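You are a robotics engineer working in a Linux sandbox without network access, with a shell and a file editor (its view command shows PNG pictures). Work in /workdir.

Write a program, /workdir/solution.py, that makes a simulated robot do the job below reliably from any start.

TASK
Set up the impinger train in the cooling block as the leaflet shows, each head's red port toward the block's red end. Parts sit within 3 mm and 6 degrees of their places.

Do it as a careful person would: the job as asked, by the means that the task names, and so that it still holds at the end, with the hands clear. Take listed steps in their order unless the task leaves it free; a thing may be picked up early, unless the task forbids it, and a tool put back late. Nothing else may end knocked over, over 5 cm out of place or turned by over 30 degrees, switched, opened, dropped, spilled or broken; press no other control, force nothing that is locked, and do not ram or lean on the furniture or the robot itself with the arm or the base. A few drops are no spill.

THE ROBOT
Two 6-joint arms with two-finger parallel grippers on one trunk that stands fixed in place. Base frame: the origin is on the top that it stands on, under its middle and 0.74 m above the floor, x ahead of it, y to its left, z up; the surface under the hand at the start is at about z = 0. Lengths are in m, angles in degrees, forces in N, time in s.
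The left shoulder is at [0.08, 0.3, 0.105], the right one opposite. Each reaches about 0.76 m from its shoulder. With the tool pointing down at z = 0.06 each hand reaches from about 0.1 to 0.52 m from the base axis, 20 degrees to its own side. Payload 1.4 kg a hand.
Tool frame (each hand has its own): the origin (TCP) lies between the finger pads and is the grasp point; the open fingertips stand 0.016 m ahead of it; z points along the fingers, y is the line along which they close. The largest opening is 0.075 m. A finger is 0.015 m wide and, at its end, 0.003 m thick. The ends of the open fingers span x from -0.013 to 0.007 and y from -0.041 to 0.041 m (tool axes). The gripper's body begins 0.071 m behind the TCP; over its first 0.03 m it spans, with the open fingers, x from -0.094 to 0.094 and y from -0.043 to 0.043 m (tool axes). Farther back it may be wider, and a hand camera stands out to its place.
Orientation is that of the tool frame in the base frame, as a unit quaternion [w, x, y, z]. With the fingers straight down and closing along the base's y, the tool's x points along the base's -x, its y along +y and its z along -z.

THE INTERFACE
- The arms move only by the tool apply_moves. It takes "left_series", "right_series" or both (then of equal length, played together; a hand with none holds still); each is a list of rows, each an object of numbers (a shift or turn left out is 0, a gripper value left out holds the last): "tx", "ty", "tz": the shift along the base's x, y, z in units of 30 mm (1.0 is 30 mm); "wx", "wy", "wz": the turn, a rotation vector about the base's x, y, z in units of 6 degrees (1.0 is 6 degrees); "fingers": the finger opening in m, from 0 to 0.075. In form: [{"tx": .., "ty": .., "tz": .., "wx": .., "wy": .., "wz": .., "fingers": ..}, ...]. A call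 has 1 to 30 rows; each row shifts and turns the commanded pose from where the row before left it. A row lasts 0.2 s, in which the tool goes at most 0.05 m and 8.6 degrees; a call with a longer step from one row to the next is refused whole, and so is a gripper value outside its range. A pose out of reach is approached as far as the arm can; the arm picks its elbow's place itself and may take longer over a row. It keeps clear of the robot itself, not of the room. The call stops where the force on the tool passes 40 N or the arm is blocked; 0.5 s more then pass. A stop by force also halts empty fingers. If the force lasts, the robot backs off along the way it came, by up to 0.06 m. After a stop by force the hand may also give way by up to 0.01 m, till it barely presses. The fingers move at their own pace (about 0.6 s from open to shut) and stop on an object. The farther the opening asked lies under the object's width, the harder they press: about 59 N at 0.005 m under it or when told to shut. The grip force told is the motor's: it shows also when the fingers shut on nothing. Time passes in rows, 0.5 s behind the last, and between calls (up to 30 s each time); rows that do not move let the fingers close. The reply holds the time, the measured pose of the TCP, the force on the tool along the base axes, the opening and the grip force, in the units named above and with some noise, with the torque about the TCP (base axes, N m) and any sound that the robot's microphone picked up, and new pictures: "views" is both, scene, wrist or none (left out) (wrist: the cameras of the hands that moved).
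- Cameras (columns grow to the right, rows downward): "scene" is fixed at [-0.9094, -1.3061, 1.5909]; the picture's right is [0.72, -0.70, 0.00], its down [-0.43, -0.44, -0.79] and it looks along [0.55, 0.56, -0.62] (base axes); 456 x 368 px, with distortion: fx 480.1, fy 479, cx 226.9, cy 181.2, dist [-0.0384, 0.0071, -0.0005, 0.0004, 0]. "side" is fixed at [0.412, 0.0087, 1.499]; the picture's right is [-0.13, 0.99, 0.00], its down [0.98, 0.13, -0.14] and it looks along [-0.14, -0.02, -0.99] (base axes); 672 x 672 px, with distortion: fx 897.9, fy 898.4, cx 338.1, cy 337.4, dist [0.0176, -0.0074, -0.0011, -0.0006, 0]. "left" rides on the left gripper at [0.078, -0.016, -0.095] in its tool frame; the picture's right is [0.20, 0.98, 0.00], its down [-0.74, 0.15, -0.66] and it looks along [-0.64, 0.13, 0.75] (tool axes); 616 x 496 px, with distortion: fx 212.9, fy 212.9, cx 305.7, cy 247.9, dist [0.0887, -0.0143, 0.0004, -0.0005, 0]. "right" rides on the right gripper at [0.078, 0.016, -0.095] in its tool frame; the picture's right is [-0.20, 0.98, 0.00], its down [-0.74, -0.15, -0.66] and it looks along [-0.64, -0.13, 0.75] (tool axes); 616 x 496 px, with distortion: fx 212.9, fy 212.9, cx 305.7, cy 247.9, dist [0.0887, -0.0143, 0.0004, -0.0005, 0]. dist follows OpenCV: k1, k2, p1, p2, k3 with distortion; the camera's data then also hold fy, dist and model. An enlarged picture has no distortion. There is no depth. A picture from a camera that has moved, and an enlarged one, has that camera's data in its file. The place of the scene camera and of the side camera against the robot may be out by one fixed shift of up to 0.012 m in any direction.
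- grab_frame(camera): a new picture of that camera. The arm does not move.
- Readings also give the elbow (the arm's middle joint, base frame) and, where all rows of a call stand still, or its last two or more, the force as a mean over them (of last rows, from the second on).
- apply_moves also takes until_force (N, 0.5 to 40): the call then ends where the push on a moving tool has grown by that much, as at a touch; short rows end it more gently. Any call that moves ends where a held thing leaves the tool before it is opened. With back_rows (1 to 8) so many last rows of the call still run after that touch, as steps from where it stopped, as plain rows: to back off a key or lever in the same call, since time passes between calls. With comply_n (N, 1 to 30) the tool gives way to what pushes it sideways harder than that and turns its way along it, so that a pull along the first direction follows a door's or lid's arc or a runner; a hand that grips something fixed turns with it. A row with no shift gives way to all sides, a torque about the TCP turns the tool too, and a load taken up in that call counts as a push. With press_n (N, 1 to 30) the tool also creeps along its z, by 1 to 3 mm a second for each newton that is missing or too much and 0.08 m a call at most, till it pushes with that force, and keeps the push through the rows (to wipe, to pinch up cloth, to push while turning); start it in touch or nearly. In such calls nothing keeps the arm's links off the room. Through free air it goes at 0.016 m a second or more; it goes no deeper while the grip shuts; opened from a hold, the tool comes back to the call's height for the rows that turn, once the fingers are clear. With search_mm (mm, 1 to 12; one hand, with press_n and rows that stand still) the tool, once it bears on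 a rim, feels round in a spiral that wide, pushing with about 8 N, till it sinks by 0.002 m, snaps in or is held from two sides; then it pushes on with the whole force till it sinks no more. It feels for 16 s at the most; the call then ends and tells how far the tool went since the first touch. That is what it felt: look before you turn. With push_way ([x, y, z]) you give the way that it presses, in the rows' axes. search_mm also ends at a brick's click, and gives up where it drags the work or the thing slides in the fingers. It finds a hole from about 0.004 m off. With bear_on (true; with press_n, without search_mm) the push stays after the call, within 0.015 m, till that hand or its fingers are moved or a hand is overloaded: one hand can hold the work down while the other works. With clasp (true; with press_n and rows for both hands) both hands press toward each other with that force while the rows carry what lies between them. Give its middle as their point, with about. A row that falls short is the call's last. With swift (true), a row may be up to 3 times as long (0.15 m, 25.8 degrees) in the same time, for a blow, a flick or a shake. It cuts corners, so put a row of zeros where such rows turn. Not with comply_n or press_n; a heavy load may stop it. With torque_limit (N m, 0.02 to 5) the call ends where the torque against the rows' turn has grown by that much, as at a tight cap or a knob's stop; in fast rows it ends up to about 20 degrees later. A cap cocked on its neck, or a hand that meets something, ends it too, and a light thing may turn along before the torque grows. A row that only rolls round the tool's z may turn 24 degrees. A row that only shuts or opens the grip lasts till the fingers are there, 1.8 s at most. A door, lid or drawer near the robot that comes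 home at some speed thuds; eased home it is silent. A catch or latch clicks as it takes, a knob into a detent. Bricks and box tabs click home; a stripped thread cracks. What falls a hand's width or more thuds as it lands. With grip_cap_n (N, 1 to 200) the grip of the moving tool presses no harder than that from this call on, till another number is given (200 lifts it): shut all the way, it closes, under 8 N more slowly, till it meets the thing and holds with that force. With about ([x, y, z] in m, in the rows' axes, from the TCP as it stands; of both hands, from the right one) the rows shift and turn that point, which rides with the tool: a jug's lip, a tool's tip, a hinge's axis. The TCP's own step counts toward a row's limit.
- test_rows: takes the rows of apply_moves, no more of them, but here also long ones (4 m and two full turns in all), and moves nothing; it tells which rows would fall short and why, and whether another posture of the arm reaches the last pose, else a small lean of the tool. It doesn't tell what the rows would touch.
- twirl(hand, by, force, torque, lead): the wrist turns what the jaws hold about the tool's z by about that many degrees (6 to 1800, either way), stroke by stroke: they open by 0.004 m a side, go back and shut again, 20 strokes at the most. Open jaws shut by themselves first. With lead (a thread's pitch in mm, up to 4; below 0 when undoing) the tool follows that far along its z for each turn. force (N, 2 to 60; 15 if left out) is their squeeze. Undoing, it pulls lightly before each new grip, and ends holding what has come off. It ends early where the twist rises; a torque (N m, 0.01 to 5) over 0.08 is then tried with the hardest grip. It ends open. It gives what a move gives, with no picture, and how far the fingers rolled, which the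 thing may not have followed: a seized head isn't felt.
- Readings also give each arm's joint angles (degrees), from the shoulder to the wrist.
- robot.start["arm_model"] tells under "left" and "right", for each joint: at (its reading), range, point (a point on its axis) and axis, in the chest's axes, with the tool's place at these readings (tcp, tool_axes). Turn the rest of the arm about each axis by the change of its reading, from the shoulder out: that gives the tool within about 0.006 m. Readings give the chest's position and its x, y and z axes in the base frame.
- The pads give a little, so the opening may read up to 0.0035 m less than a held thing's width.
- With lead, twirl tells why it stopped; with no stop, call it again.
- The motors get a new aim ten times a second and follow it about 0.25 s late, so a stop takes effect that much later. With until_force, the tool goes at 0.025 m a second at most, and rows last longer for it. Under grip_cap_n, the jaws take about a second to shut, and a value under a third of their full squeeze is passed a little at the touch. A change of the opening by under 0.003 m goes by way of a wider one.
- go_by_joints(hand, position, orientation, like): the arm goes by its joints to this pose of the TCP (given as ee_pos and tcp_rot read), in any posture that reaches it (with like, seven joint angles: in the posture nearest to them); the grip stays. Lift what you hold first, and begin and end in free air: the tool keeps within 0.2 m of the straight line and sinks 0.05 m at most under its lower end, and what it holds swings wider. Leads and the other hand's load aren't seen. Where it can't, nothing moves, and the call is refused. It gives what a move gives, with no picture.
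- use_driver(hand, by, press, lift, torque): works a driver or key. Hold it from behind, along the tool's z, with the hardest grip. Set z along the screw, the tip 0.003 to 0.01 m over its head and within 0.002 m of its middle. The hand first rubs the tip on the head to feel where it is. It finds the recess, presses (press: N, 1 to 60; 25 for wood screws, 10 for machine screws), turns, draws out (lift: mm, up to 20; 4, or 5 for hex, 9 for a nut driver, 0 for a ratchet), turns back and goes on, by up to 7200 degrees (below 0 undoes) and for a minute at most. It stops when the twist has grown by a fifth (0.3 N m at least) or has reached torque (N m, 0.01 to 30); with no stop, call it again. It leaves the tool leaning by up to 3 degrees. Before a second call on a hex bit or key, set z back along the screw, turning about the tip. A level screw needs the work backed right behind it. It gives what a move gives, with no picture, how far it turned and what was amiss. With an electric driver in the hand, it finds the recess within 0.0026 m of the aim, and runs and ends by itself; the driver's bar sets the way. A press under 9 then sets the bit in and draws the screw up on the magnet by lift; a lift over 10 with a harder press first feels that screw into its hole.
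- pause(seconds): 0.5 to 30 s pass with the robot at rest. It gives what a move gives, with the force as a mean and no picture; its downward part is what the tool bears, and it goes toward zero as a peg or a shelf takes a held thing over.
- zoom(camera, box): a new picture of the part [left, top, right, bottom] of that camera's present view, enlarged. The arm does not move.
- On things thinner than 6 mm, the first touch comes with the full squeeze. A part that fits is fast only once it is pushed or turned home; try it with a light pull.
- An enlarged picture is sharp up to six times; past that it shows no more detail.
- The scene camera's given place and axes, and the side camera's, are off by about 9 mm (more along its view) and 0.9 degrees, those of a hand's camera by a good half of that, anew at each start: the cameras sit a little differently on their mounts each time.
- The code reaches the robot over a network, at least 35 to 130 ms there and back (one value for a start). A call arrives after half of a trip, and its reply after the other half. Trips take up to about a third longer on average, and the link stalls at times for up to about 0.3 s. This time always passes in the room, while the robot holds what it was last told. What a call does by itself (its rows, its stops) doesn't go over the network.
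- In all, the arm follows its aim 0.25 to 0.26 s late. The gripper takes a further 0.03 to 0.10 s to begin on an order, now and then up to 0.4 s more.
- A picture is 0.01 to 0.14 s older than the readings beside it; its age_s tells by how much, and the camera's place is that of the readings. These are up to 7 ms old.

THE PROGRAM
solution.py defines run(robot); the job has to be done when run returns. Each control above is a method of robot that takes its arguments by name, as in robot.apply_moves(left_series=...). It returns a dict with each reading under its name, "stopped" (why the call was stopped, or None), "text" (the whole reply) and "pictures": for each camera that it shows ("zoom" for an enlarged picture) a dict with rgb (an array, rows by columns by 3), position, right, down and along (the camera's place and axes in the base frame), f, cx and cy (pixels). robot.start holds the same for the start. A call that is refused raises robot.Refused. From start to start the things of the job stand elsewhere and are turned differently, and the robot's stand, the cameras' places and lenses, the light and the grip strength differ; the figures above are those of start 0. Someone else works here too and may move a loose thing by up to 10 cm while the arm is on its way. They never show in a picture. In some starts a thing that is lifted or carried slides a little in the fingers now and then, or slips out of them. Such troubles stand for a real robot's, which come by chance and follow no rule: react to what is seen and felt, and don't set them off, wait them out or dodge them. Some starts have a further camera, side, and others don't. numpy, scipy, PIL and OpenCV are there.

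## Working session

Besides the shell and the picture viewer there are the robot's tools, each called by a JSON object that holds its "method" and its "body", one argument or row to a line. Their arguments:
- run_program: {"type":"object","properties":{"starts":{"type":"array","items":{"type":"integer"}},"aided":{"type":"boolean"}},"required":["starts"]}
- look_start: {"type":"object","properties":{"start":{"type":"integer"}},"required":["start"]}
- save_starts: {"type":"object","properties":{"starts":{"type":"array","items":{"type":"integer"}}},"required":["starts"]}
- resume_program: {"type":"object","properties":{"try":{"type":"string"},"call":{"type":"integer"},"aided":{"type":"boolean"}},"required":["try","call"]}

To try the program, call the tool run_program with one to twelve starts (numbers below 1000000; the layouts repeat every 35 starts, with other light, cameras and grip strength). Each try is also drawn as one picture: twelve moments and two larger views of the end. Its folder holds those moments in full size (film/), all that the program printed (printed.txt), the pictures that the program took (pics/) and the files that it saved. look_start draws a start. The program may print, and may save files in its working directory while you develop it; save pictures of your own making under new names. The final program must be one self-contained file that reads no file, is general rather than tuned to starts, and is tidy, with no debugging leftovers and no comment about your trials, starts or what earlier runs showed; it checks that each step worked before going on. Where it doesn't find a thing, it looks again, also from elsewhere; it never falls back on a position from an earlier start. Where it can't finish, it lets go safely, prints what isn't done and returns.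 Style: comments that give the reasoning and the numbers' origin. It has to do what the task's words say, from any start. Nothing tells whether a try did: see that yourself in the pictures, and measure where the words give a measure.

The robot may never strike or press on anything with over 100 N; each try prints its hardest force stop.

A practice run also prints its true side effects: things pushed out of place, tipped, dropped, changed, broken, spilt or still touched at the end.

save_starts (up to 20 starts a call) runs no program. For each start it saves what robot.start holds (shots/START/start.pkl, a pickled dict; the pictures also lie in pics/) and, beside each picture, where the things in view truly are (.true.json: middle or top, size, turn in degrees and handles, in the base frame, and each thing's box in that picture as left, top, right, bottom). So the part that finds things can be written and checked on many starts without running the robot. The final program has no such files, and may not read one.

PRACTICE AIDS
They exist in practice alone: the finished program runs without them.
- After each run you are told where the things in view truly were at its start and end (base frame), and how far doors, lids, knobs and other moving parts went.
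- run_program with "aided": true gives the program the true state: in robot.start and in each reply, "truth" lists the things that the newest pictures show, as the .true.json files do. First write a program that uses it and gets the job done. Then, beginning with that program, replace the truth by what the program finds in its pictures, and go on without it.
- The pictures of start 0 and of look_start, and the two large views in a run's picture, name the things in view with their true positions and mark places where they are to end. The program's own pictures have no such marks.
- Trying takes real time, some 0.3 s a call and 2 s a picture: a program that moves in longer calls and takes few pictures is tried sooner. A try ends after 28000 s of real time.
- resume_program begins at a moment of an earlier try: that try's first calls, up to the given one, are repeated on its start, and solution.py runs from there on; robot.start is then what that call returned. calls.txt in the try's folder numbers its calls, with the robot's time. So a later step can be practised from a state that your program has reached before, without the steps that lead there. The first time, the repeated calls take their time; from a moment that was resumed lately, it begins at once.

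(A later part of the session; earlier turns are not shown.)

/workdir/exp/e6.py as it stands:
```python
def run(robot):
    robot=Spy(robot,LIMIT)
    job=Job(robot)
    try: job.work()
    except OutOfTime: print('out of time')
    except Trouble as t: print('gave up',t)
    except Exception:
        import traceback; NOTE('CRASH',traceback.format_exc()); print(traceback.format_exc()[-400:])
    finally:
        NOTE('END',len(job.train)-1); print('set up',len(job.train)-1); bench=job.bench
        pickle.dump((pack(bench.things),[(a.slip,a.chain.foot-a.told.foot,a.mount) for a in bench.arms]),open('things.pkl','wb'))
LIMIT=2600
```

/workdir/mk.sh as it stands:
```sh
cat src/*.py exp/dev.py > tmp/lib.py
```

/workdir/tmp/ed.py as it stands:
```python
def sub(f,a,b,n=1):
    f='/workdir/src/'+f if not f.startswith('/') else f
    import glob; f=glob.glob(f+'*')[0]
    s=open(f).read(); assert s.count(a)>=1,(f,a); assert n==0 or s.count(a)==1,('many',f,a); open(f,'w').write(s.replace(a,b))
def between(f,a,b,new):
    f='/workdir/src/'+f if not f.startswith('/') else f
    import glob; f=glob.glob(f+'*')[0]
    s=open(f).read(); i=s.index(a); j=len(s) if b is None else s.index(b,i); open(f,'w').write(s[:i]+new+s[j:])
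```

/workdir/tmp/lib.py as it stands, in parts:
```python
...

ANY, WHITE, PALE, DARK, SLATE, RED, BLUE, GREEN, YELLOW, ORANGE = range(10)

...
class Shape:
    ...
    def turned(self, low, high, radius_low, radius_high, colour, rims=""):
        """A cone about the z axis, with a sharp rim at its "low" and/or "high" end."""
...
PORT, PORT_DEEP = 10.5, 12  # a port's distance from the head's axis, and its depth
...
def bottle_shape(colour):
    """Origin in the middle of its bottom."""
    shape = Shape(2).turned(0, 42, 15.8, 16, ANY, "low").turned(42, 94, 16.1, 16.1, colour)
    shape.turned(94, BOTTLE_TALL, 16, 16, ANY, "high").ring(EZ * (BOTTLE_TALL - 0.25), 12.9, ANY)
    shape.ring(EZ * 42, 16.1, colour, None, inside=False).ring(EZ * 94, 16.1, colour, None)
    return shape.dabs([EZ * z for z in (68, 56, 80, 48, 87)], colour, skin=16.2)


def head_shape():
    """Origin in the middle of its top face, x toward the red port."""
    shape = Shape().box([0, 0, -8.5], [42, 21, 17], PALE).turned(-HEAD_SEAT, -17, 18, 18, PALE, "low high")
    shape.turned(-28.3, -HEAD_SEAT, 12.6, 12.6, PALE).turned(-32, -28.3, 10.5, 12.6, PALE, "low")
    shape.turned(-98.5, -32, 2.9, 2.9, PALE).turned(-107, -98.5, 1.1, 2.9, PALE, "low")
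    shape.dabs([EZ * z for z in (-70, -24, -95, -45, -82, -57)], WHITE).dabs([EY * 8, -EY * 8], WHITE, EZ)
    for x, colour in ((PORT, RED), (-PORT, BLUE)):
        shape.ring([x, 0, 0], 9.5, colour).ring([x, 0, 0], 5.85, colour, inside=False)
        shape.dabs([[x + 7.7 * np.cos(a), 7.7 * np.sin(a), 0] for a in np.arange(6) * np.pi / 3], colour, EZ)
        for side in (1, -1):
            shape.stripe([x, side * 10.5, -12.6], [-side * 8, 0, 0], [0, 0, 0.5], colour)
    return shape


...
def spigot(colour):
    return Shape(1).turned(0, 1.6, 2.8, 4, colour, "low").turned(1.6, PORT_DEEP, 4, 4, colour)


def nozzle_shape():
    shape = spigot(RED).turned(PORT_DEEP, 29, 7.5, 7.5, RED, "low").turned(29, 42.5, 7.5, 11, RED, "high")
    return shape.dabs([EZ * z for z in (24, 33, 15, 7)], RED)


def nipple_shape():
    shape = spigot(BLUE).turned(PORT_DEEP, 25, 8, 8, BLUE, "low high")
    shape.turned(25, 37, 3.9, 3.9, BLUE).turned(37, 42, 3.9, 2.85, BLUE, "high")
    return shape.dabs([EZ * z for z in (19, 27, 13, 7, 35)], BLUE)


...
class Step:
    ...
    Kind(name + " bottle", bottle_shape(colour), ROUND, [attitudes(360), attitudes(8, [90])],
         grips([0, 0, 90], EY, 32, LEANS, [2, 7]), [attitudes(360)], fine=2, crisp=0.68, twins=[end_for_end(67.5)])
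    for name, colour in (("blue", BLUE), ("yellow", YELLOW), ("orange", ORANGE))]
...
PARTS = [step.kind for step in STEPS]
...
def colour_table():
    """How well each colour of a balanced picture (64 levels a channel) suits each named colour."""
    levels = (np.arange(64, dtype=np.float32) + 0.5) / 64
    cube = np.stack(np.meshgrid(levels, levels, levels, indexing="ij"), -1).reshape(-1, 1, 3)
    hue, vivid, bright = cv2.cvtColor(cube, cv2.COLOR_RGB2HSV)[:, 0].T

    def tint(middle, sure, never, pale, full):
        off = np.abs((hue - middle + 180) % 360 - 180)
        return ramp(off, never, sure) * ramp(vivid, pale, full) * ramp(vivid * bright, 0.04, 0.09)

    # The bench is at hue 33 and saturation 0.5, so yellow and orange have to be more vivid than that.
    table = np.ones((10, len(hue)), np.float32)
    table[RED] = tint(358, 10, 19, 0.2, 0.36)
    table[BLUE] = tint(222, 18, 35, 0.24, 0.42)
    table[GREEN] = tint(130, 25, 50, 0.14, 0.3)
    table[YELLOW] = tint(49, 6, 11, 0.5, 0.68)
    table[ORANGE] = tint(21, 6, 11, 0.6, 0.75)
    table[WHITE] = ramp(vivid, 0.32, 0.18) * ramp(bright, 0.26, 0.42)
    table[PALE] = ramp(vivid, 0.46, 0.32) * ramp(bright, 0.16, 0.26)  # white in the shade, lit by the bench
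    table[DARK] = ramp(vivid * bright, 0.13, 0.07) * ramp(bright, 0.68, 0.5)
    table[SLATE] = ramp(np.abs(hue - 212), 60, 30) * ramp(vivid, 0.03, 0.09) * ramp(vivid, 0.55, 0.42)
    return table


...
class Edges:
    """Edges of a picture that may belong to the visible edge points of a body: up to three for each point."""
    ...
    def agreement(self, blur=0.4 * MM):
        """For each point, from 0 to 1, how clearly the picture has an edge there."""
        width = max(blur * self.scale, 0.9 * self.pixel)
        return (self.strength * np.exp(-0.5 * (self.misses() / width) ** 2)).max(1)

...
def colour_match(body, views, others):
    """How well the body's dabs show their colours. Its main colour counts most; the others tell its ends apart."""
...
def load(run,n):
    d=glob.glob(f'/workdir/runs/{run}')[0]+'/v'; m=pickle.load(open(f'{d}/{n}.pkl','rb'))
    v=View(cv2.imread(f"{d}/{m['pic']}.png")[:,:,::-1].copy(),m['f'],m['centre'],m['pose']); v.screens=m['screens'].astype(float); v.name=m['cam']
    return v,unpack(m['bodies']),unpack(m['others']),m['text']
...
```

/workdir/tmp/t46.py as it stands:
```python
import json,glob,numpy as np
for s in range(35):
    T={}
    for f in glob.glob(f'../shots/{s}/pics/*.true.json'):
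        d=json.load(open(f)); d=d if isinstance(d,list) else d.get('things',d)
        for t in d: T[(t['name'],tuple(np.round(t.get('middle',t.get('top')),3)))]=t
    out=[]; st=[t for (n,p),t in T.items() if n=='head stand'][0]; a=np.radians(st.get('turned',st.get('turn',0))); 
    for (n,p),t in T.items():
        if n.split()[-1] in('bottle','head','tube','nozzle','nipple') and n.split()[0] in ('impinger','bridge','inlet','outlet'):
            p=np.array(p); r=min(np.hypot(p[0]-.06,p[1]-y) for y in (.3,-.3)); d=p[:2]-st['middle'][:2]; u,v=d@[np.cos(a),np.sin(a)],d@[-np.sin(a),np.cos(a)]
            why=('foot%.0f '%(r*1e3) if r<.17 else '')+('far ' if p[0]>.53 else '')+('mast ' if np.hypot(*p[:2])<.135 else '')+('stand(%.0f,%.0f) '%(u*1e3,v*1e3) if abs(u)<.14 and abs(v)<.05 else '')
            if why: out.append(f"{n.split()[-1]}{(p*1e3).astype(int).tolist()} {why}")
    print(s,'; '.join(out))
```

```bash
cd /workdir/tmp; sed -i "s/'middle'/'centre'/g; s/st.get('turned',st.get('turn',0))/st['yaw']/" t46.py; python3 t46.py
```

```text
0 bottle[160, 198, 53] foot143 ; head[589, -339, 18] far ; nozzle[120, -190, 21] foot125 Traceback (most recent call last):
  File "/workdir/tmp/t46.py", line 7, in <module>
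    out=[]; st=[t for (n,p),t in T.items() if n=='head stand'][0]; a=np.radians(st['yaw']);
               ~~~~~~~~~~~~~~~~~~~~~~~~~~~~~~~~~~~~~~~~~~~~~~~^^^
IndexError: list index out of range
```

```bash
cd /workdir/tmp; sed -i "s/if n=='head stand'\]\[0\]/if n=='head stand']; st=st[0] if st else dict(yaw=0,centre=[9,9,9])/" t46.py; python3 t46.py
```

```text
0 bottle[160, 198, 53] foot143 ; head[589, -339, 18] far ; nozzle[120, -190, 21] foot125 
1 bottle[129, -181, 53] foot138 
2 bottle[117, 10, 53] mast 
3 head[596, -379, 18] far ; nozzle[174, -302, 21] foot114 
4 nozzle[132, 279, 21] foot75 
5 head[182, -330, 16] foot126 ; tube[168, -247, 24] foot120 
6 bottle[192, 208, 53] foot161 ; head[155, -201, 18] foot137 
7 
8 head[167, -222, 18] foot132 ; tube[95, 95, 24] mast 
9 bottle[112, 38, 53] mast ; head[162, -370, 18] foot124 
10 bottle[99, 4, 53] mast ; bottle[198, 225, 53] foot157 ; head[134, -190, 18] foot133 ; head[275, -428, 18] stand(-21,-38) 
11 bottle[48, 114, 53] mast ; bottle[178, 241, 53] foot132 ; head[329, -322, 24] stand(48,49) ; head[141, -417, 18] foot142 ; tube[63, -152, 24] foot148 
12 head[449, -338, 18] stand(90,35) ; tube[135, -211, 24] foot116 ; tube[139, -441, 24] foot162 
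13 nozzle[153, -281, 21] foot95 
14 head[175, -406, 18] foot156 
15 head[181, -294, 17] foot121 ; nipple[178, -189, 21] foot162 
16 bottle[107, 57, 53] mast ; head[221, -392, 18] stand(-114,38) ; nipple[164, -185, 21] foot155 
17 bottle[87, 147, 53] foot155 ; head[219, -266, 18] foot163 ; head[408, -210, 18] stand(21,-48) ; tube[104, -151, 24] foot155 
18 head[210, -371, 18] foot166 ; tube[154, -340, 24] foot102 
19 head[334, -481, 18] stand(-93,-39) ; head[540, -505, 24] far stand(114,-37) ; head[563, -398, 18] far ; tube[167, -229, 24] foot128 
20 tube[83, -171, 24] foot131 
21 bottle[63, 88, 53] mast ; head[188, -342, 18] foot135 
22 head[179, -400, 18] foot155 
23 head[175, -197, 31] foot154 
24 bottle[112, 158, 53] foot151 ; bottle[131, 390, 53] foot115 ; head[341, -257, 24] stand(-28,-47) 
25 head[66, -101, 18] mast ; tube[113, -57, 24] mast 
26 bottle[135, -214, 53] foot114 ; tube[137, -340, 24] foot87 
27 
28 head[537, -6, 45] far ; tube[134, -174, 24] foot146 
29 head[161, -215, 18] foot132 
30 tube[118, 2, 24] mast ; nozzle[141, -245, 21] foot98 
31 bottle[148, 207, 53] foot128 ; bottle[195, 295, 53] foot135 ; tube[96, 59, 24] mast 
32 bottle[101, 15, 53] mast ; head[534, -619, 18] far ; tube[159, -303, 24] foot99 
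33 head[153, -398, 18] foot135 ; tube[79, -66, 24] mast 
34 
```

```bash
cd /workdir/tmp; cat > t47.py <<'E'
# share of fitted bodies on saved views
from pl import *
import re
acc=collections.defaultdict(list)
for run in sorted(glob.glob('../runs/017_*')):
    ns=sorted(int(os.path.basename(f)[:-4]) for f in glob.glob(run+'/v/*.pkl'))
    for n in ns[::3]:
        v,b,o,t=load(os.path.basename(run),n); x=b[0]
        if x.kind in PARTS and not t[0].isdigit():
            e=Edges(x,v,b+o,.0009)
            if e.count>30: acc[x.kind.name.split()[-1],re.sub('[0-9. ]','',t),v.name in('left','right')].append((e.agreement().mean(),colour_match(x,[v],b+o)))
for k in sorted(acc): a=np.array(acc[k]); print(k,len(a),np.percentile(a[:,0],[5,25,50,90]),np.percentile(a[:,1],[5,50]))
E
python3 t47.py > before.txt
python3 - <<'E'
from ed import *
sub('20_','YELLOW, ORANGE = range(10)','YELLOW, ORANGE, PINK, SKY = range(12)')
sub('40_','np.ones((10, len(hue))','np.ones((12, len(hue))')
sub('40_',"    table[WHITE] =","    table[PINK], table[SKY] = tint(355, 12, 20, 0.12, 0.22), tint(222, 18, 35, 0.16, 0.28)  # red and blue under a glare\n    table[WHITE] =")
sub('30_',"    for x, colour in ((PORT, RED), (-PORT, BLUE)):","    for x, colour in ((PORT, PINK), (-PORT, SKY)):")
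sub('30_',".turned(42, 94, 16.1, 16.1, colour)",".turned(42, 94, 16.1, 16.1, ANY)")
E
cd ..; sh mk.sh; cd tmp; python3 t47.py > after.txt; paste before.txt <(sed 's/.*) //' after.txt)
```

```text
('bottle', '+', False) 13 [0.31 0.55 0.66 0.74] [0.47 0.93]	13 [0.34 0.64 0.75 0.82] [0.47 0.93]
('bottle', '+', True) 27 [0.18 0.29 0.63 0.71] [0.93 0.93]	27 [0.22 0.49 0.71 0.79] [0.93 0.93]
('bottle', 'again', False) 16 [0.08 0.19 0.51 0.74] [0.47 0.93]	16 [0.1  0.2  0.54 0.81] [0.47 0.93]
('bottle', 'again', True) 14 [0.13 0.27 0.49 0.65] [0.93 0.93]	14 [0.15 0.31 0.56 0.75] [0.93 0.93]
('bottle', 'load', True) 21 [0.58 0.64 0.67 0.76] [0.93 0.93]	21 [0.67 0.72 0.77 0.84] [0.93 0.93]
('bottle', 'measure', False) 30 [0.45 0.56 0.63 0.75] [0.91 0.93]	30 [0.62 0.7  0.76 0.82] [0.91 0.93]
('bottle', 'measure', True) 100 [0.3  0.58 0.61 0.73] [0.87 0.93]	100 [0.62 0.7  0.73 0.79] [0.87 0.93]
('bridge', '+', False) 7 [0.34 0.44 0.47 0.53] [0.93 0.93]	7 [0.34 0.44 0.47 0.53] [0.93 0.93]
('bridge', '+', True) 12 [0.37 0.59 0.63 0.71] [0.93 0.93]	12 [0.37 0.59 0.63 0.71] [0.93 0.93]
('bridge', 'again', False) 4 [0.54 0.56 0.6  0.66] [0.54 0.93]	4 [0.54 0.56 0.6  0.66] [0.54 0.93]
('bridge', 'again', True) 6 [0.4  0.56 0.67 0.72] [0.82 0.91]	6 [0.4  0.56 0.67 0.72] [0.82 0.91]
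('bridge', 'load', True) 14 [0.62 0.69 0.74 0.81] [0.36 0.91]	14 [0.62 0.69 0.74 0.81] [0.36 0.91]
('bridge', 'measure', False) 28 [0.67 0.7  0.76 0.87] [0.47 0.93]	28 [0.67 0.7  0.76 0.87] [0.47 0.93]
('bridge', 'measure', True) 19 [0.35 0.68 0.72 0.81] [0.45 0.93]	19 [0.35 0.68 0.72 0.81] [0.45 0.93]
('head', '+', False) 13 [0.21 0.79 0.84 0.89] [0.93 1.  ]	13 [0.21 0.8  0.84 0.89] [0.93 1.  ]
('head', '+', True) 28 [0.45 0.75 0.82 0.87] [0.87 0.96]	28 [0.45 0.79 0.84 0.88] [0.87 0.97]
('head', 'again', False) 19 [0.55 0.7  0.79 0.85] [0.48 0.98]	19 [0.56 0.69 0.8  0.86] [0.48 1.  ]
('head', 'again', True) 30 [0.69 0.8  0.83 0.88] [0.93 0.99]	30 [0.7  0.81 0.84 0.89] [0.93 1.  ]
('head', 'load', True) 53 [0.66 0.77 0.82 0.9 ] [0.57 1.  ]	53 [0.66 0.77 0.82 0.91] [0.57 1.  ]
('head', 'measure', False) 50 [0.59 0.7  0.83 0.91] [0.84 1.  ]	50 [0.61 0.72 0.84 0.91] [0.85 1.  ]
('head', 'measure', True) 89 [0.67 0.8  0.84 0.89] [0.87 1.  ]	89 [0.68 0.81 0.84 0.89] [0.89 1.  ]
('head', 'nb', True) 2 [0.73 0.75 0.77 0.81] [1. 1.]	2 [0.73 0.75 0.77 0.81] [1. 1.]
('nipple', '+', False) 4 [0.16 0.22 0.32 0.55] [0.93 0.93]	4 [0.16 0.22 0.32 0.55] [0.93 0.93]
('nipple', '+', True) 4 [0.44 0.53 0.58 0.67] [0.93 0.93]	4 [0.44 0.53 0.58 0.67] [0.93 0.93]
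('nipple', 'again', False) 2 [0.22 0.24 0.26 0.3 ] [0.93 0.93]	2 [0.22 0.24 0.26 0.3 ] [0.93 0.93]
('nipple', 'again', True) 2 [0.62 0.62 0.62 0.63] [0.93 0.93]	2 [0.62 0.62 0.62 0.63] [0.93 0.93]
('nipple', 'load', True) 3 [0.47 0.49 0.52 0.56] [0.93 0.93]	3 [0.47 0.49 0.52 0.56] [0.93 0.93]
('nipple', 'measure', False) 8 [0.44 0.52 0.56 0.69] [0.93 0.93]	8 [0.44 0.52 0.56 0.69] [0.93 0.93]
('nipple', 'measure', True) 7 [0.48 0.54 0.58 0.61] [0.93 0.93]	7 [0.48 0.54 0.58 0.61] [0.93 0.93]
('nipple', 'nb', True) 1 [0.24 0.24 0.24 0.24] [0.93 0.93]	1 [0.24 0.24 0.24 0.24] [0.93 0.93]
('nozzle', '+', False) 4 [0.19 0.23 0.32 0.6 ] [0.93 0.93]	4 [0.19 0.23 0.32 0.6 ] [0.93 0.93]
('nozzle', '+', True) 5 [0.54 0.61 0.65 0.75] [0.93 0.93]	5 [0.54 0.61 0.65 0.75] [0.93 0.93]
('nozzle', 'again', False) 2 [0.61 0.63 0.65 0.67] [0.93 0.93]	2 [0.61 0.63 0.65 0.67] [0.93 0.93]
('nozzle', 'again', True) 2 [0.51 0.53 0.55 0.59] [0.93 0.93]	2 [0.51 0.53 0.55 0.59] [0.93 0.93]
('nozzle', 'load', True) 5 [0.52 0.53 0.55 0.62] [0.93 0.93]	5 [0.52 0.53 0.55 0.62] [0.93 0.93]
('nozzle', 'measure', False) 10 [0.58 0.61 0.67 0.75] [0.93 0.93]	10 [0.58 0.61 0.67 0.75] [0.93 0.93]
('nozzle', 'measure', True) 5 [0.66 0.69 0.7  0.85] [0.93 0.93]	5 [0.66 0.69 0.7  0.85] [0.93 0.93]
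```

```bash
cd /workdir/tmp; python3 - <<'E'
from ed import *
sub('30_','spigot(RED).turned(PORT_DEEP, 29, 7.5, 7.5, RED, "low").turned(29, 42.5, 7.5, 11, RED, "high")','spigot(PINK).turned(PORT_DEEP, 29, 7.5, 7.5, PINK, "low").turned(29, 42.5, 7.5, 11, PINK, "high")')
sub('30_','spigot(BLUE).turned(PORT_DEEP, 25, 8, 8, BLUE, "low high")','spigot(SKY).turned(PORT_DEEP, 25, 8, 8, SKY, "low high")')
sub('30_','turned(25, 37, 3.9, 3.9, BLUE).turned(37, 42, 3.9, 2.85, BLUE, "high")','turned(25, 37, 3.9, 3.9, SKY).turned(37, 42, 3.9, 2.85, SKY, "high")')
sub('30_','crisp=0.68','crisp=0.75')
E
cd ..; sh mk.sh; cd tmp; python3 t47.py | grep "nipple\|nozzle" | grep True; grep -h "again" ../runs/017_start{1,9,15,18}/note.txt | awk '{print $6}' | sort | tr '\n' ' '; grep -h "TROUBLE\|LOST" ../runs/017_start{1,9,15,18}/note.txt; grep -A3 "TAKE n" ../runs/017_start{1,9,15}/note.txt | grep "again"
```

```text
('nipple', '+', True) 4 [0.49 0.56 0.62 0.66] [0.93 0.93]
('nipple', 'again', True) 2 [0.65 0.65 0.65 0.66] [0.93 0.93]
('nipple', 'load', True) 3 [0.56 0.58 0.6  0.61] [0.93 0.93]
('nipple', 'measure', True) 7 [0.52 0.56 0.59 0.62] [0.93 0.93]
('nipple', 'nb', True) 1 [0.27 0.27 0.27 0.27] [0.93 0.93]
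('nozzle', '+', True) 5 [0.5  0.55 0.61 0.72] [0.93 0.93]
('nozzle', 'again', True) 2 [0.48 0.5  0.53 0.57] [0.93 0.93]
('nozzle', 'load', True) 5 [0.49 0.5  0.51 0.57] [0.93 0.93]
('nozzle', 'measure', True) 5 [0.64 0.69 0.7  0.86] [0.93 0.93]
0.70 0.71 0.72 0.75 0.77 0.78 0.78 0.78 0.78 0.80 0.81 0.81 0.84 0.84 0.84 0.85 0.85 0.87 0.87 0.87 0.87 0.88 0.89 0.89 0.89 0.90 0.91 0.91 0.91 0.92 0.92 0.92 0.93 0.93 0.93 0.93 0.95 0.95 0.95 0.96 0.96 0.96 0.97 0.98 0.99 0.99 1.00 1.00 1.01 1.01 1.02 1.02 1.02 1.02 1.03 1.03 1.04 1.04 1.04 1.04 1.05 1.05 1.05 1.05 1.05 1.05 1.06 1.06 1.06 1.07 1.07 1.08 1.09 1.09 1.09 1.09 1.11 1.13 1.13 1.13 1.16 1.17 1.17 1.17 1.18 1.21  420  670  59 c259 TROUBLE the place of the head is not to be seen
 423  677  59 c262 TROUBLE the place of the head is not to be seen
 598  935  72 c369 TROUBLE something holds the left hand back
 610  950  75 c378 TROUBLE something holds the left hand back
 781 1204  93 c490 TROUBLE the head lies otherwise than it seemed
 804 1232  94 c504 TROUBLE the place of the head is not to be seen
 807 1238  95 c507 TROUBLE the place of the head is not to be seen
 810 1245  95 c510 TROUBLE the place of the head is not to be seen
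 998 1533 110 c627 TROUBLE something holds the right hand back
1062 1617 114 c666 TROUBLE the bridge lies otherwise than it seemed
1468 2203 156 c911 TROUBLE no orange bottle is to be found
1561 2322 166 c959 TROUBLE no orange bottle is to be found
1649 2433 175 c1004 TROUBLE no orange bottle is to be found
1759 2575 185 c1058 TROUBLE no orange bottle is to be found
 395  621  46 c281 TROUBLE something holds the right hand back
 793 1237  78 c537 TROUBLE the right arm does not reach there
 796 1243  78 c540 TROUBLE the head lies otherwise than it seemed
1109 1739 100 c763 TROUBLE the fingers did not close on the nipple as they should
1122 1754 101 c775 TROUBLE the fingers did not close on the nipple as they should
1135 1769 101 c785 TROUBLE the fingers did not close on the nipple as they should
 471  787  65 c322 TROUBLE the place of the head is not to be seen
 474  793  65 c325 TROUBLE the place of the head is not to be seen
../runs/017_start1/note.txt-1175 1811 127 c733   again 0.80 [-1.16  0.69 -0.04 -0.78  0.5   0.11] ['#293', '#294']
../runs/017_start1/note.txt-1215 1862 131 c754   again 0.72 [ 3.42 -1.75 -1.13 -2.8   1.55 -0.98] ['#298', '#299']
../runs/017_start1/note.txt-1266 1949 135 c790   again 0.78 [-2.23  1.9   1.06  0.09  0.04 -0.25] ['#311']
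../runs/017_start1/note.txt-1308 1996 138 c814   again 0.93 [ 2.16  8.44 -0.3   2.47 -0.59  0.04] ['#317', '#318']
../runs/017_start9/note.txt-1054 1654  98 c717   again 1.06 [-0.86  5.84  4.03  0.71  0.16  0.2 ] ['#311', '#312']
../runs/017_start9/note.txt-1099 1729 100 c754   again 0.97 [ 3.97  7.55  3.52  0.2  -0.06  0.02] ['#324', '#325']
../runs/017_start9/note.txt-1112 1745 101 c766   again 0.96 [-3.52  0.46 -0.57 -0.08  0.06 -0.1 ] ['#326', '#327']
../runs/017_start9/note.txt-1127 1761 101 c778   again 1.01 [ 4.33 -3.    0.92  0.08 -0.24 -0.17] ['#328', '#329']
../runs/017_start9/note.txt-1139 1776 101 c788   again 0.95 [-0.38  3.04 -0.4  -0.02  0.22  0.18] ['#330', '#331']
../runs/017_start15/note.txt- 205  340  44 c125   again 0.91 [ 0.18  1.19 -6.52  2.02  3.15  1.36] ['#82', '#83']
../runs/017_start15/note.txt-1020 1588  97 c685   again 0.89 [ 1.67  1.61  1.53  1.14  2.21 -1.21] ['#267', '#268']
../runs/017_start15/note.txt-1056 1651 100 c718   again 0.92 [ 2.39 -4.1   1.7  -0.4  -1.74 -0.06] ['#280']
```

```bash
cd /workdir; wc -l src/* exp/e6.py exp/dev.py; cat build.sh; ls runs | tail -30
```

```text
   171 src/10_geom.py
   240 src/20_shape.py
   212 src/30_things.py
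    60 src/35_body.py
   211 src/40_fit.py
   170 src/45_search.py
   169 src/50_arm.py
   121 src/55_room.py
   404 src/60_bench.py
   259 src/70_plan.py
   389 src/80_job.py
    12 exp/e6.py
    82 exp/dev.py
  2500 total
# usage: build.sh exp/eN.py
(echo "import os; os.environ['OPENBLAS_NUM_THREADS']='1'"; cat src/*.py exp/dev.py $1) > solution.py; sh mk.sh; python3 -c "import solution"
013_start4
014_start4
015_start26
015_start30
015_start4
015_start5
016_start0
016_start1
016_start10
016_start11
016_start12
016_start13
016_start2
016_start3
016_start6
016_start7
016_start8
016_start9
017_start1
017_start12
017_start14
017_start15
017_start16
017_start17
017_start18
017_start5
017_start8
017_start9
018_start0
018_start1
```

```bash
cd /workdir; cat src/10_* src/20_* 
```

```text
import collections
import contextlib
import functools
import itertools

import cv2
import numpy as np
from scipy.optimize import least_squares
from scipy.sparse.csgraph import dijkstra
from scipy.spatial.distance import cdist
from scipy.spatial.transform import Rotation

MM = 0.001
DEG = np.pi / 180
EX, EY, EZ = np.eye(3)


# ---------------------------------------------------------------------------
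# Poses (4 x 4 matrices)
# ---------------------------------------------------------------------------

def norm(v):
    return np.sqrt(np.sum(np.square(v), axis=-1))


def unit(v):
    v = np.asarray(v, float)
    return v / np.maximum(norm(v), 1e-12)[..., None]


def rot(vector):
    """Rotation matrix of a rotation vector."""
    return cv2.Rodrigues(np.asarray(vector, float))[0]


def rotvec(matrix):
    return Rotation.from_matrix(matrix).as_rotvec()


def axis_rot(axis, angle):
    """Rotations about base axis 0, 1 or 2, for one angle or an array of them."""
    angle = np.asarray(angle, float)
    i, j = (axis + 1) % 3, (axis + 2) % 3
    m = np.zeros(angle.shape + (3, 3))
    m[..., axis, axis] = 1
    m[..., i, i] = m[..., j, j] = np.cos(angle)
    m[..., j, i] = np.sin(angle)
    m[..., i, j] = -m[..., j, i]
    return m


def pose(rotation=np.eye(3), position=(0, 0, 0)):
    rotation, position = np.asarray(rotation, float), np.asarray(position, float)
    t = np.zeros(np.broadcast_shapes(rotation.shape[:-2], position.shape[:-1]) + (4, 4))
    t[..., :3, :3], t[..., :3, 3], t[..., 3, 3] = rotation, position, 1
    return t


def inverse(t):
    back = np.swapaxes(t[..., :3, :3], -1, -2)
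    return pose(back, -(back @ t[..., :3, 3:])[..., 0])


def apply(t, points):
    return np.asarray(points, float) @ t[:3, :3].T + t[:3, 3]


def shifted(t, by):
    return pose(t[..., :3, :3], t[..., :3, 3] + by)


def nudged(t, step):
    """Pose after a shift (first three) and a turn about its own origin (last three), in outer axes."""
    return pose(rot(step[3:]) @ t[:3, :3], t[:3, 3] + step[:3])


def gap(a, b):
    """The step that nudged() needs to get from pose a to pose b."""
    return np.r_[b[:3, 3] - a[:3, 3], rotvec(b[:3, :3] @ a[:3, :3].T)]


def angle_between(a, b):
    return np.arccos(np.clip(np.sum(unit(a) * unit(b), axis=-1), -1, 1))


def wrap(angle):
    return (angle + np.pi) % (2 * np.pi) - np.pi


def ramp(x, zero, one):
    return np.clip((x - zero) / (one - zero), 0, 1)


# ---------------------------------------------------------------------------
# Arm kinematics
# ---------------------------------------------------------------------------

BACK_OFF = 40 * MM  # this far back, the fingertips are clear of any part


class Chain:
    """One arm in closed form. The link lengths are those of robot.start["arm_model"].

    Joints, counted alike for both arms: yaw, shoulder, elbow, wrist pitch,
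    wrist swing (0 in the arm's plane) and roll.
    """
    SHOULDER_OUT, UPPER, FORE, FORE_UP, WRIST = 0.02, 0.264, 0.245, 0.06, 0.074
    HAND = np.array([0.044, 0, 0.1663])  # from the crossing of the last two axes to the TCP, tool axes
    DOWN = np.diag([-1.0, 1, -1])

    def __init__(self, side, start):
        model = start["arm_model"][side]
        self.foot = np.r_[model["point"][0][:2], round(start["chest position"][2], 3)]
        self.base = pose()  # a correction that holds round one posture only
        self.sign = np.array([-1, 1, 1, 1, 1, 1] if side == "left" else [1, 1, 1, 1, -1, -1])
        ends = np.array([self.from_reading(r) for r in np.transpose(model["range"])])
        self.low, self.high = ends.min(0), ends.max(0)

    def from_reading(self, degrees):
        return (np.array(degrees)[[0, 1, 3, 4, 5, 6]] - [0, 0, 0, 0, 90, 0]) * self.sign * DEG

    def links(self, q):
        """Frames of the six links, each with its origin on its joint, and of the tool: (..., 7, 4, 4)."""
        q = np.asarray(q, float)
        r1 = axis_rot(2, q[..., 0])
        r2 = r1 @ axis_rot(1, q[..., 1])
        r3 = r2 @ axis_rot(1, q[..., 2] - np.pi / 2)
        r4 = r3 @ axis_rot(1, q[..., 3] - np.pi / 2)
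        r5 = r4 @ axis_rot(0, q[..., 4])
        r6 = r5 @ axis_rot(2, q[..., 5])
        tool = r6 @ self.DOWN
        p2 = self.foot + r1[..., 0] * self.SHOULDER_OUT
        p3 = p2 + r2[..., 2] * self.UPPER
        p4 = p3 + r3 @ np.array([self.FORE, 0, self.FORE_UP])
        p5 = p4 - r4[..., 2] * self.WRIST
        return self.base @ pose(np.stack([r1, r2, r3, r4, r5, r6, tool], -3),
                                np.stack([self.foot + 0 * p2, p2, p3, p4, p5, p5, p5 + tool @ self.HAND], -2))

    def tool(self, q):
        return self.links(q)[..., 6, :, :]

    def solve(self, tool):
        """Joints for tool poses, and how far (rad) the tightest joint is from its end; below 0 is out of reach."""
        tool = inverse(self.base) @ tool
        r, p = tool[..., :3, :3], tool[..., :3, 3]
        wrist = p - r @ self.HAND - self.foot
        yaw = np.arctan2(wrist[..., 1], wrist[..., 0])
        m = axis_rot(2, -yaw) @ r @ self.DOWN
        swing = -np.arcsin(np.clip(m[..., 1, 2], -1, 1))
        pitch = np.arctan2(m[..., 0, 2], m[..., 2, 2])
        roll = np.arctan2(m[..., 1, 0], m[..., 1, 1])
        out = norm(wrist[..., :2]) - self.SHOULDER_OUT + self.WRIST * np.sin(pitch)
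        up = wrist[..., 2] + self.WRIST * np.cos(pitch)
        fore = np.hypot(self.FORE, self.FORE_UP)
        cosine = (out ** 2 + up ** 2 - self.UPPER ** 2 - fore ** 2) / (2 * self.UPPER * fore)
        bend = np.arccos(np.clip(cosine, -1, 1))
        shoulder = np.arctan2(out, up) - np.arctan2(fore * np.sin(bend), self.UPPER + fore * np.cos(bend))
        elbow = bend + np.arctan2(self.FORE_UP, self.FORE)
        q = np.stack([yaw, shoulder, elbow, wrap(pitch + np.pi - shoulder - elbow), swing, roll], -1)
        room = np.minimum(q - self.low, self.high - q).min(-1)
        # A stretched elbow, a wrist over the yaw axis and a wrist swung square to the arm are singular.
        room = np.minimum(room, bend - 15 * DEG - np.maximum(cosine - 1, 0))
        room = np.minimum(room, (norm(wrist[..., :2]) - 0.07) * 5)
        return q, np.minimum(room, 80 * DEG - np.abs(swing))

    def backed(self, tool, by=BACK_OFF):
        """The tool drawn back. Where the wrist would meet its end on rising, it leans outward a little as it goes."""
        tool = shifted(tool, -tool[..., :3, 2] * by)
        q = self.solve(tool)[0]
        lean, yaw = np.clip(q[..., 3] - self.high[3] + 12 * DEG, 0, 10 * DEG * by / BACK_OFF), axis_rot(2, q[..., 0])
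        return pose(yaw @ axis_rot(1, -lean) @ np.swapaxes(yaw, -1, -2) @ tool[..., :3, :3], tool[..., :3, 3])


# ---------------------------------------------------------------------------
# Shapes: boxes and cones serve for seeing, for hiding and for keeping clear
# ---------------------------------------------------------------------------

ANY, WHITE, PALE, DARK, SLATE, RED, BLUE, GREEN, YELLOW, ORANGE, PINK, SKY = range(12)


def frame_along(z):
    """Some rotation whose third axis is z."""
    z = unit(z)
    x = unit(np.cross(EY if abs(z[1]) < 0.9 else EX, z))
    return np.c_[x, np.cross(z, x), z]


class Shape:
    """A rigid thing. It is described in mm and kept in m.

    An edge point is a row: place, tangent, the normals of its two faces, the
    way out of the coloured side, and that side's colour.
    """

    def __init__(self, spacing=1.5):
        self.spacing, self.rounded = spacing * MM, 0
        self.boxes, self.cones, self.edges, self.outlines, self.paint = [], [], [], [], []

    def steps(self, length, least=1):
        count = max(least, int(np.ceil(length / self.spacing - 0.01)))
        return (np.arange(count)[:, None] + 0.5) / count

    def add_edges(self, *columns, colour):
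        rows = np.concatenate(np.broadcast_arrays(*columns), axis=1)
        self.edges.append(np.c_[rows, np.full(len(rows), colour)])

    def line(self, a, b, face_a, face_b, out, colour):
        self.add_edges(a + (b - a) * self.steps(norm(b - a)), unit(b - a), face_a, face_b, out, colour=colour)

    def box(self, middle, size, colour=None, turn=np.eye(3), rounded=0):
        """A box; with a colour, its edges are looked for. Rounded edges show a little farther in."""
        middle, half = np.multiply(middle, MM), np.multiply(size, MM / 2)
        self.boxes.append((pose(turn, middle), half))
        if colour is None:
            return self
        self.rounded = max(self.rounded, 0.3 * rounded * MM)
        inner = half - 0.3 * rounded * MM
        for k, s, t in itertools.product(range(3), (-1, 1), (-1, 1)):
            i, j = (k + 1) % 3, (k + 2) % 3
            a, b = turn[:, i] * s, turn[:, j] * t
            centre, reach = middle + a * inner[i] + b * inner[j], turn[:, k] * (half[k] - rounded * MM)
            self.line(centre - reach, centre + reach, a, b, a + b, colour)
        return self

    def cone(self, a, b, radius_a, radius_b, colour=None):
        """A cut cone from a to b; with a colour, its two outlines are looked for."""
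        a, b = np.multiply(a, MM), np.multiply(b, MM)
        length, radius, widening = norm(b - a), radius_a * MM, (radius_b - radius_a) * MM
        self.cones.append((pose(frame_along(b - a), a), np.array([length, radius, widening / length])))
        if colour is not None:
            t = self.steps(length)
            self.outlines.append(np.c_[a + (b - a) * t, unit(b - a) + 0 * t, radius + widening * t,
                                       widening / length + 0 * t, colour + 0 * t])
        return self

    def turned(self, low, high, radius_low, radius_high, colour, rims=""):
        """A cone about the z axis, with a sharp rim at its "low" and/or "high" end."""
        self.cone(EZ * low, EZ * high, radius_low, radius_high, colour)
        slope = (radius_high - radius_low) / (high - low)
        if "low" in rims:
            self.ring(EZ * low, radius_low, colour, face=-EZ, slope=slope)
        if "high" in rims:
            self.ring(EZ * high, radius_high, colour, slope=slope)
        return self

    def ring(self, middle, radius, colour, face=EZ, slope=None, inside=True):
        """A circle round the z direction: drawn on a face, round a wall (no face), or a rim between both."""
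        t = 2 * np.pi * self.steps(2 * np.pi * radius * MM, 8)
        out, along = np.cos(t) * EX + np.sin(t) * EY, np.cos(t) * EY - np.sin(t) * EX
        side = 1 if inside else -1
        if face is None:
            faces = out, out, EZ * side
        elif slope is None:
            faces = face, face, out * side
        else:
            wall = unit(out - EZ * slope)
            faces = face, wall, face + wall
        self.add_edges(np.multiply(middle, MM) + out * radius * MM, along, *faces, colour=colour)
        return self

    def stripe(self, middle, half_a, half_b, colour):
        """A painted rectangle that faces the way of half_a x half_b."""
        middle, a, b = np.multiply([middle, half_a, half_b], MM)
        face = unit(np.cross(a, b))
        for out, reach in ((a, b), (-a, b), (b, a), (-b, a)):
            self.line(middle + out - reach, middle + out + reach, face, face, unit(out), colour)
        return self.dabs((middle + np.linspace(-0.7, 0.7, 4)[:, None] * a) / MM, colour, face)

    def dabs(self, places, colour, face=(0, 0, 0), skin=0):
        """Places that must show this colour from the side of their face, or from any side without one.

        With a skin, the colour is on a wall of that radius round the z axis.
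        """
        self.paint += [np.r_[np.multiply(place, MM), face, skin * MM, colour] for place in places]
        return self

    def painted(self, eye):
        """The dabs for an eye (or many eyes) in the shape's frame: place, colour, facing."""
        sight = unit(eye[..., None, :] - self.paint[:, :3])
        facing = np.sum(sight * self.paint[:, 3:6], -1) >= 0.25 * norm(self.paint[:, 3:6])
        return self.paint[:, :3] + unit(sight * [1, 1, 0]) * self.paint[:, 6:7], self.paint[:, 7].astype(int), facing

    def done(self):
        self.edges = np.concatenate(self.edges) if self.edges else np.zeros((0, 16))
        self.outlines = np.concatenate(self.outlines) if self.outlines else np.zeros((0, 9))
        self.paint = np.reshape(self.paint, (-1, 8))
        self.box_frames = inverse(np.reshape([b[0] for b in self.boxes], (-1, 4, 4)))
        self.box_halves = np.reshape([b[1] for b in self.boxes], (-1, 1, 3))
        self.cone_frames = inverse(np.reshape([c[0] for c in self.cones], (-1, 4, 4)))
        self.cone_sizes = np.reshape([c[1] for c in self.cones], (-1, 3)).T[..., None]
        self.corners = self.hull_points()
        self.low, self.high = self.corners.min(0), self.corners.max(0)
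        self.middle = (self.low + self.high) / 2
        self.radius = norm(self.corners - self.middle).max()
        return self

    def balls(self):
        """The shape as something that is carried: its corners some millimetres apart, and balls along its rods."""
        apart = np.triu(cdist(self.corners, self.corners) < 2.5 * MM, 1)
        keep = np.ones(len(apart), bool)
        for k in range(len(apart)):
            keep &= ~(apart[k] & keep[k])
        rods = [np.r_[apply(frame, EZ * z), r] for frame, (length, r, _) in self.cones
                for z in np.arange(r, length - r, max(r, 5 * MM))]
        return np.r_[np.c_[self.corners[keep], np.zeros(keep.sum())], np.reshape(rods, (-1, 4))]

    def hull_points(self):
        signs = np.array(list(itertools.product((-1, 1), repeat=3)))
        t = np.arange(12)[:, None] * np.pi / 6
        circle = np.cos(t) * EX + np.sin(t) * EY
        return np.concatenate([apply(frame, signs * half) for frame, half in self.boxes]
                              + [apply(frame, np.r_[circle * r, circle * (r + slope * length) + EZ * length])
                                 for frame, (length, r, slope) in self.cones])

    def contour(self, eye, every=1):
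        """Edge points for an eye (or many eyes) in the shape's frame: place, tangent, way out, colour, facing."""
        eye = eye[..., None, :]
        e, o = self.edges[::every], self.outlines[::every]
        sight = unit(eye - e[:, :3])
        facing = np.maximum(np.sum(sight * e[:, 6:9], -1), np.sum(sight * e[:, 9:12], -1)) > 0.12
        parts = [np.broadcast_arrays(e[:, :3], e[:, 3:6], e[:, 12:15], sight)[:3] + (facing,)]
        centre, axis, radius, slope = o[:, :3], o[:, 3:6], o[:, 6:7], o[:, 7:8]
        height = np.sum((eye - centre) * axis, -1, keepdims=True)
        across = eye - centre - height * axis
        cosine = (radius + slope * height) / np.maximum(norm(across), 1e-9)[..., None]
        across, sine = unit(across), np.sqrt(np.maximum(1 - cosine ** 2, 0))
        sideways = np.cross(axis, across) * sine
        for out in (across * cosine + sideways, across * cosine - sideways):
            parts.append((centre + radius * out, axis + slope * out, out, sine[..., 0] > 0.3))
        place, tangent, out = (np.concatenate([p[k] for p in parts], -2) for k in range(3))
        colour = np.r_[e[:, 15], o[:, 8], o[:, 8]].astype(int)
        return place, tangent, out, colour, np.concatenate([p[3] for p in parts], -1)

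    @staticmethod
    def into(frames, points):
        return points @ np.swapaxes(frames[:, :3, :3], 1, 2) + frames[:, None, :3, 3]

    def hides(self, eye, points, grow):
        """Which sight lines from the points to the eye pass through the shape, grown by so much."""
        hidden = np.zeros(len(points), bool)
        if self.boxes:
            p = self.into(self.box_frames, points)
            d = self.into(self.box_frames, eye[None]) - p + 1e-12
            a, b = (-self.box_halves - grow - p) / d, (self.box_halves + grow - p) / d
            hidden |= (np.maximum(np.minimum(a, b).max(-1), 0) < np.minimum(np.maximum(a, b).min(-1), 1)).any(0)
        if self.cones:
            p = self.into(self.cone_frames, points)
            d = self.into(self.cone_frames, eye[None]) - p + 1e-12
            length, radius, slope = self.cone_sizes
            a, b = (-grow - p[..., 2]) / d[..., 2], (length + grow - p[..., 2]) / d[..., 2]
            first, last = np.maximum(np.minimum(a, b), 0), np.minimum(np.maximum(a, b), 1)
            r, dr = radius + grow + slope * p[..., 2], slope * d[..., 2]
            square = d[..., 0] ** 2 + d[..., 1] ** 2 - dr ** 2 + 1e-18
            linear = p[..., 0] * d[..., 0] + p[..., 1] * d[..., 1] - r * dr
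            constant = p[..., 0] ** 2 + p[..., 1] ** 2 - r ** 2
            t = np.stack([first, last, np.clip(-linear / square, first, last)])
            hidden |= ((((square * t + 2 * linear) * t).min(0) + constant < 0) & (first < last)).any(0)
        return hidden

    def distance(self, points):
        """Distance of points from the surface, below 0 inside."""
        found = []
        if self.boxes:
            over = np.abs(self.into(self.box_frames, points)) - self.box_halves
            found.append(norm(np.maximum(over, 0)) + np.minimum(over.max(-1), 0))
        if self.cones:
            p = self.into(self.cone_frames, points)
            length, radius, slope = self.cone_sizes
            a = np.hypot(p[..., 0], p[..., 1]) - radius - slope * np.clip(p[..., 2], 0, length)
            b = np.abs(p[..., 2] - length / 2) - length / 2
            found.append(np.hypot(np.maximum(a, 0), np.maximum(b, 0)) + np.minimum(np.maximum(a, b), 0))
        return np.concatenate(found).min(0)


class Body:
    """A thing of some kind at a place."""

    def __init__(self, kind, place):
        self.kind, self.shape, self.pose = kind, kind.shape, place

    @property
    def middle(self):
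        return apply(self.pose, self.shape.middle)

    @property
    def corners(self):
        return apply(self.pose, self.shape.corners)

    def at(self, place):
        return Body(self.kind, place)

    def distance(self, points):
        return self.shape.distance(apply(inverse(self.pose), points))


def hidden(eye, points, bodies, grow):
    """Which points are hidden from the eye by any of the bodies."""
    result = np.zeros(len(points), bool)
    if not len(points):
        return result
    sight = points - eye
    length = norm(sight)
    for body in bodies:
        to_middle = body.middle - eye
        along = np.clip(sight @ to_middle / length, 0, length)
        near = ~result & (norm(to_middle - sight * (along / length)[:, None]) < body.shape.radius + abs(grow))
        if near.any():
            back = inverse(body.pose)
            result[near] = body.shape.hides(apply(back, eye), apply(back, points[near]), grow)
    return result
```

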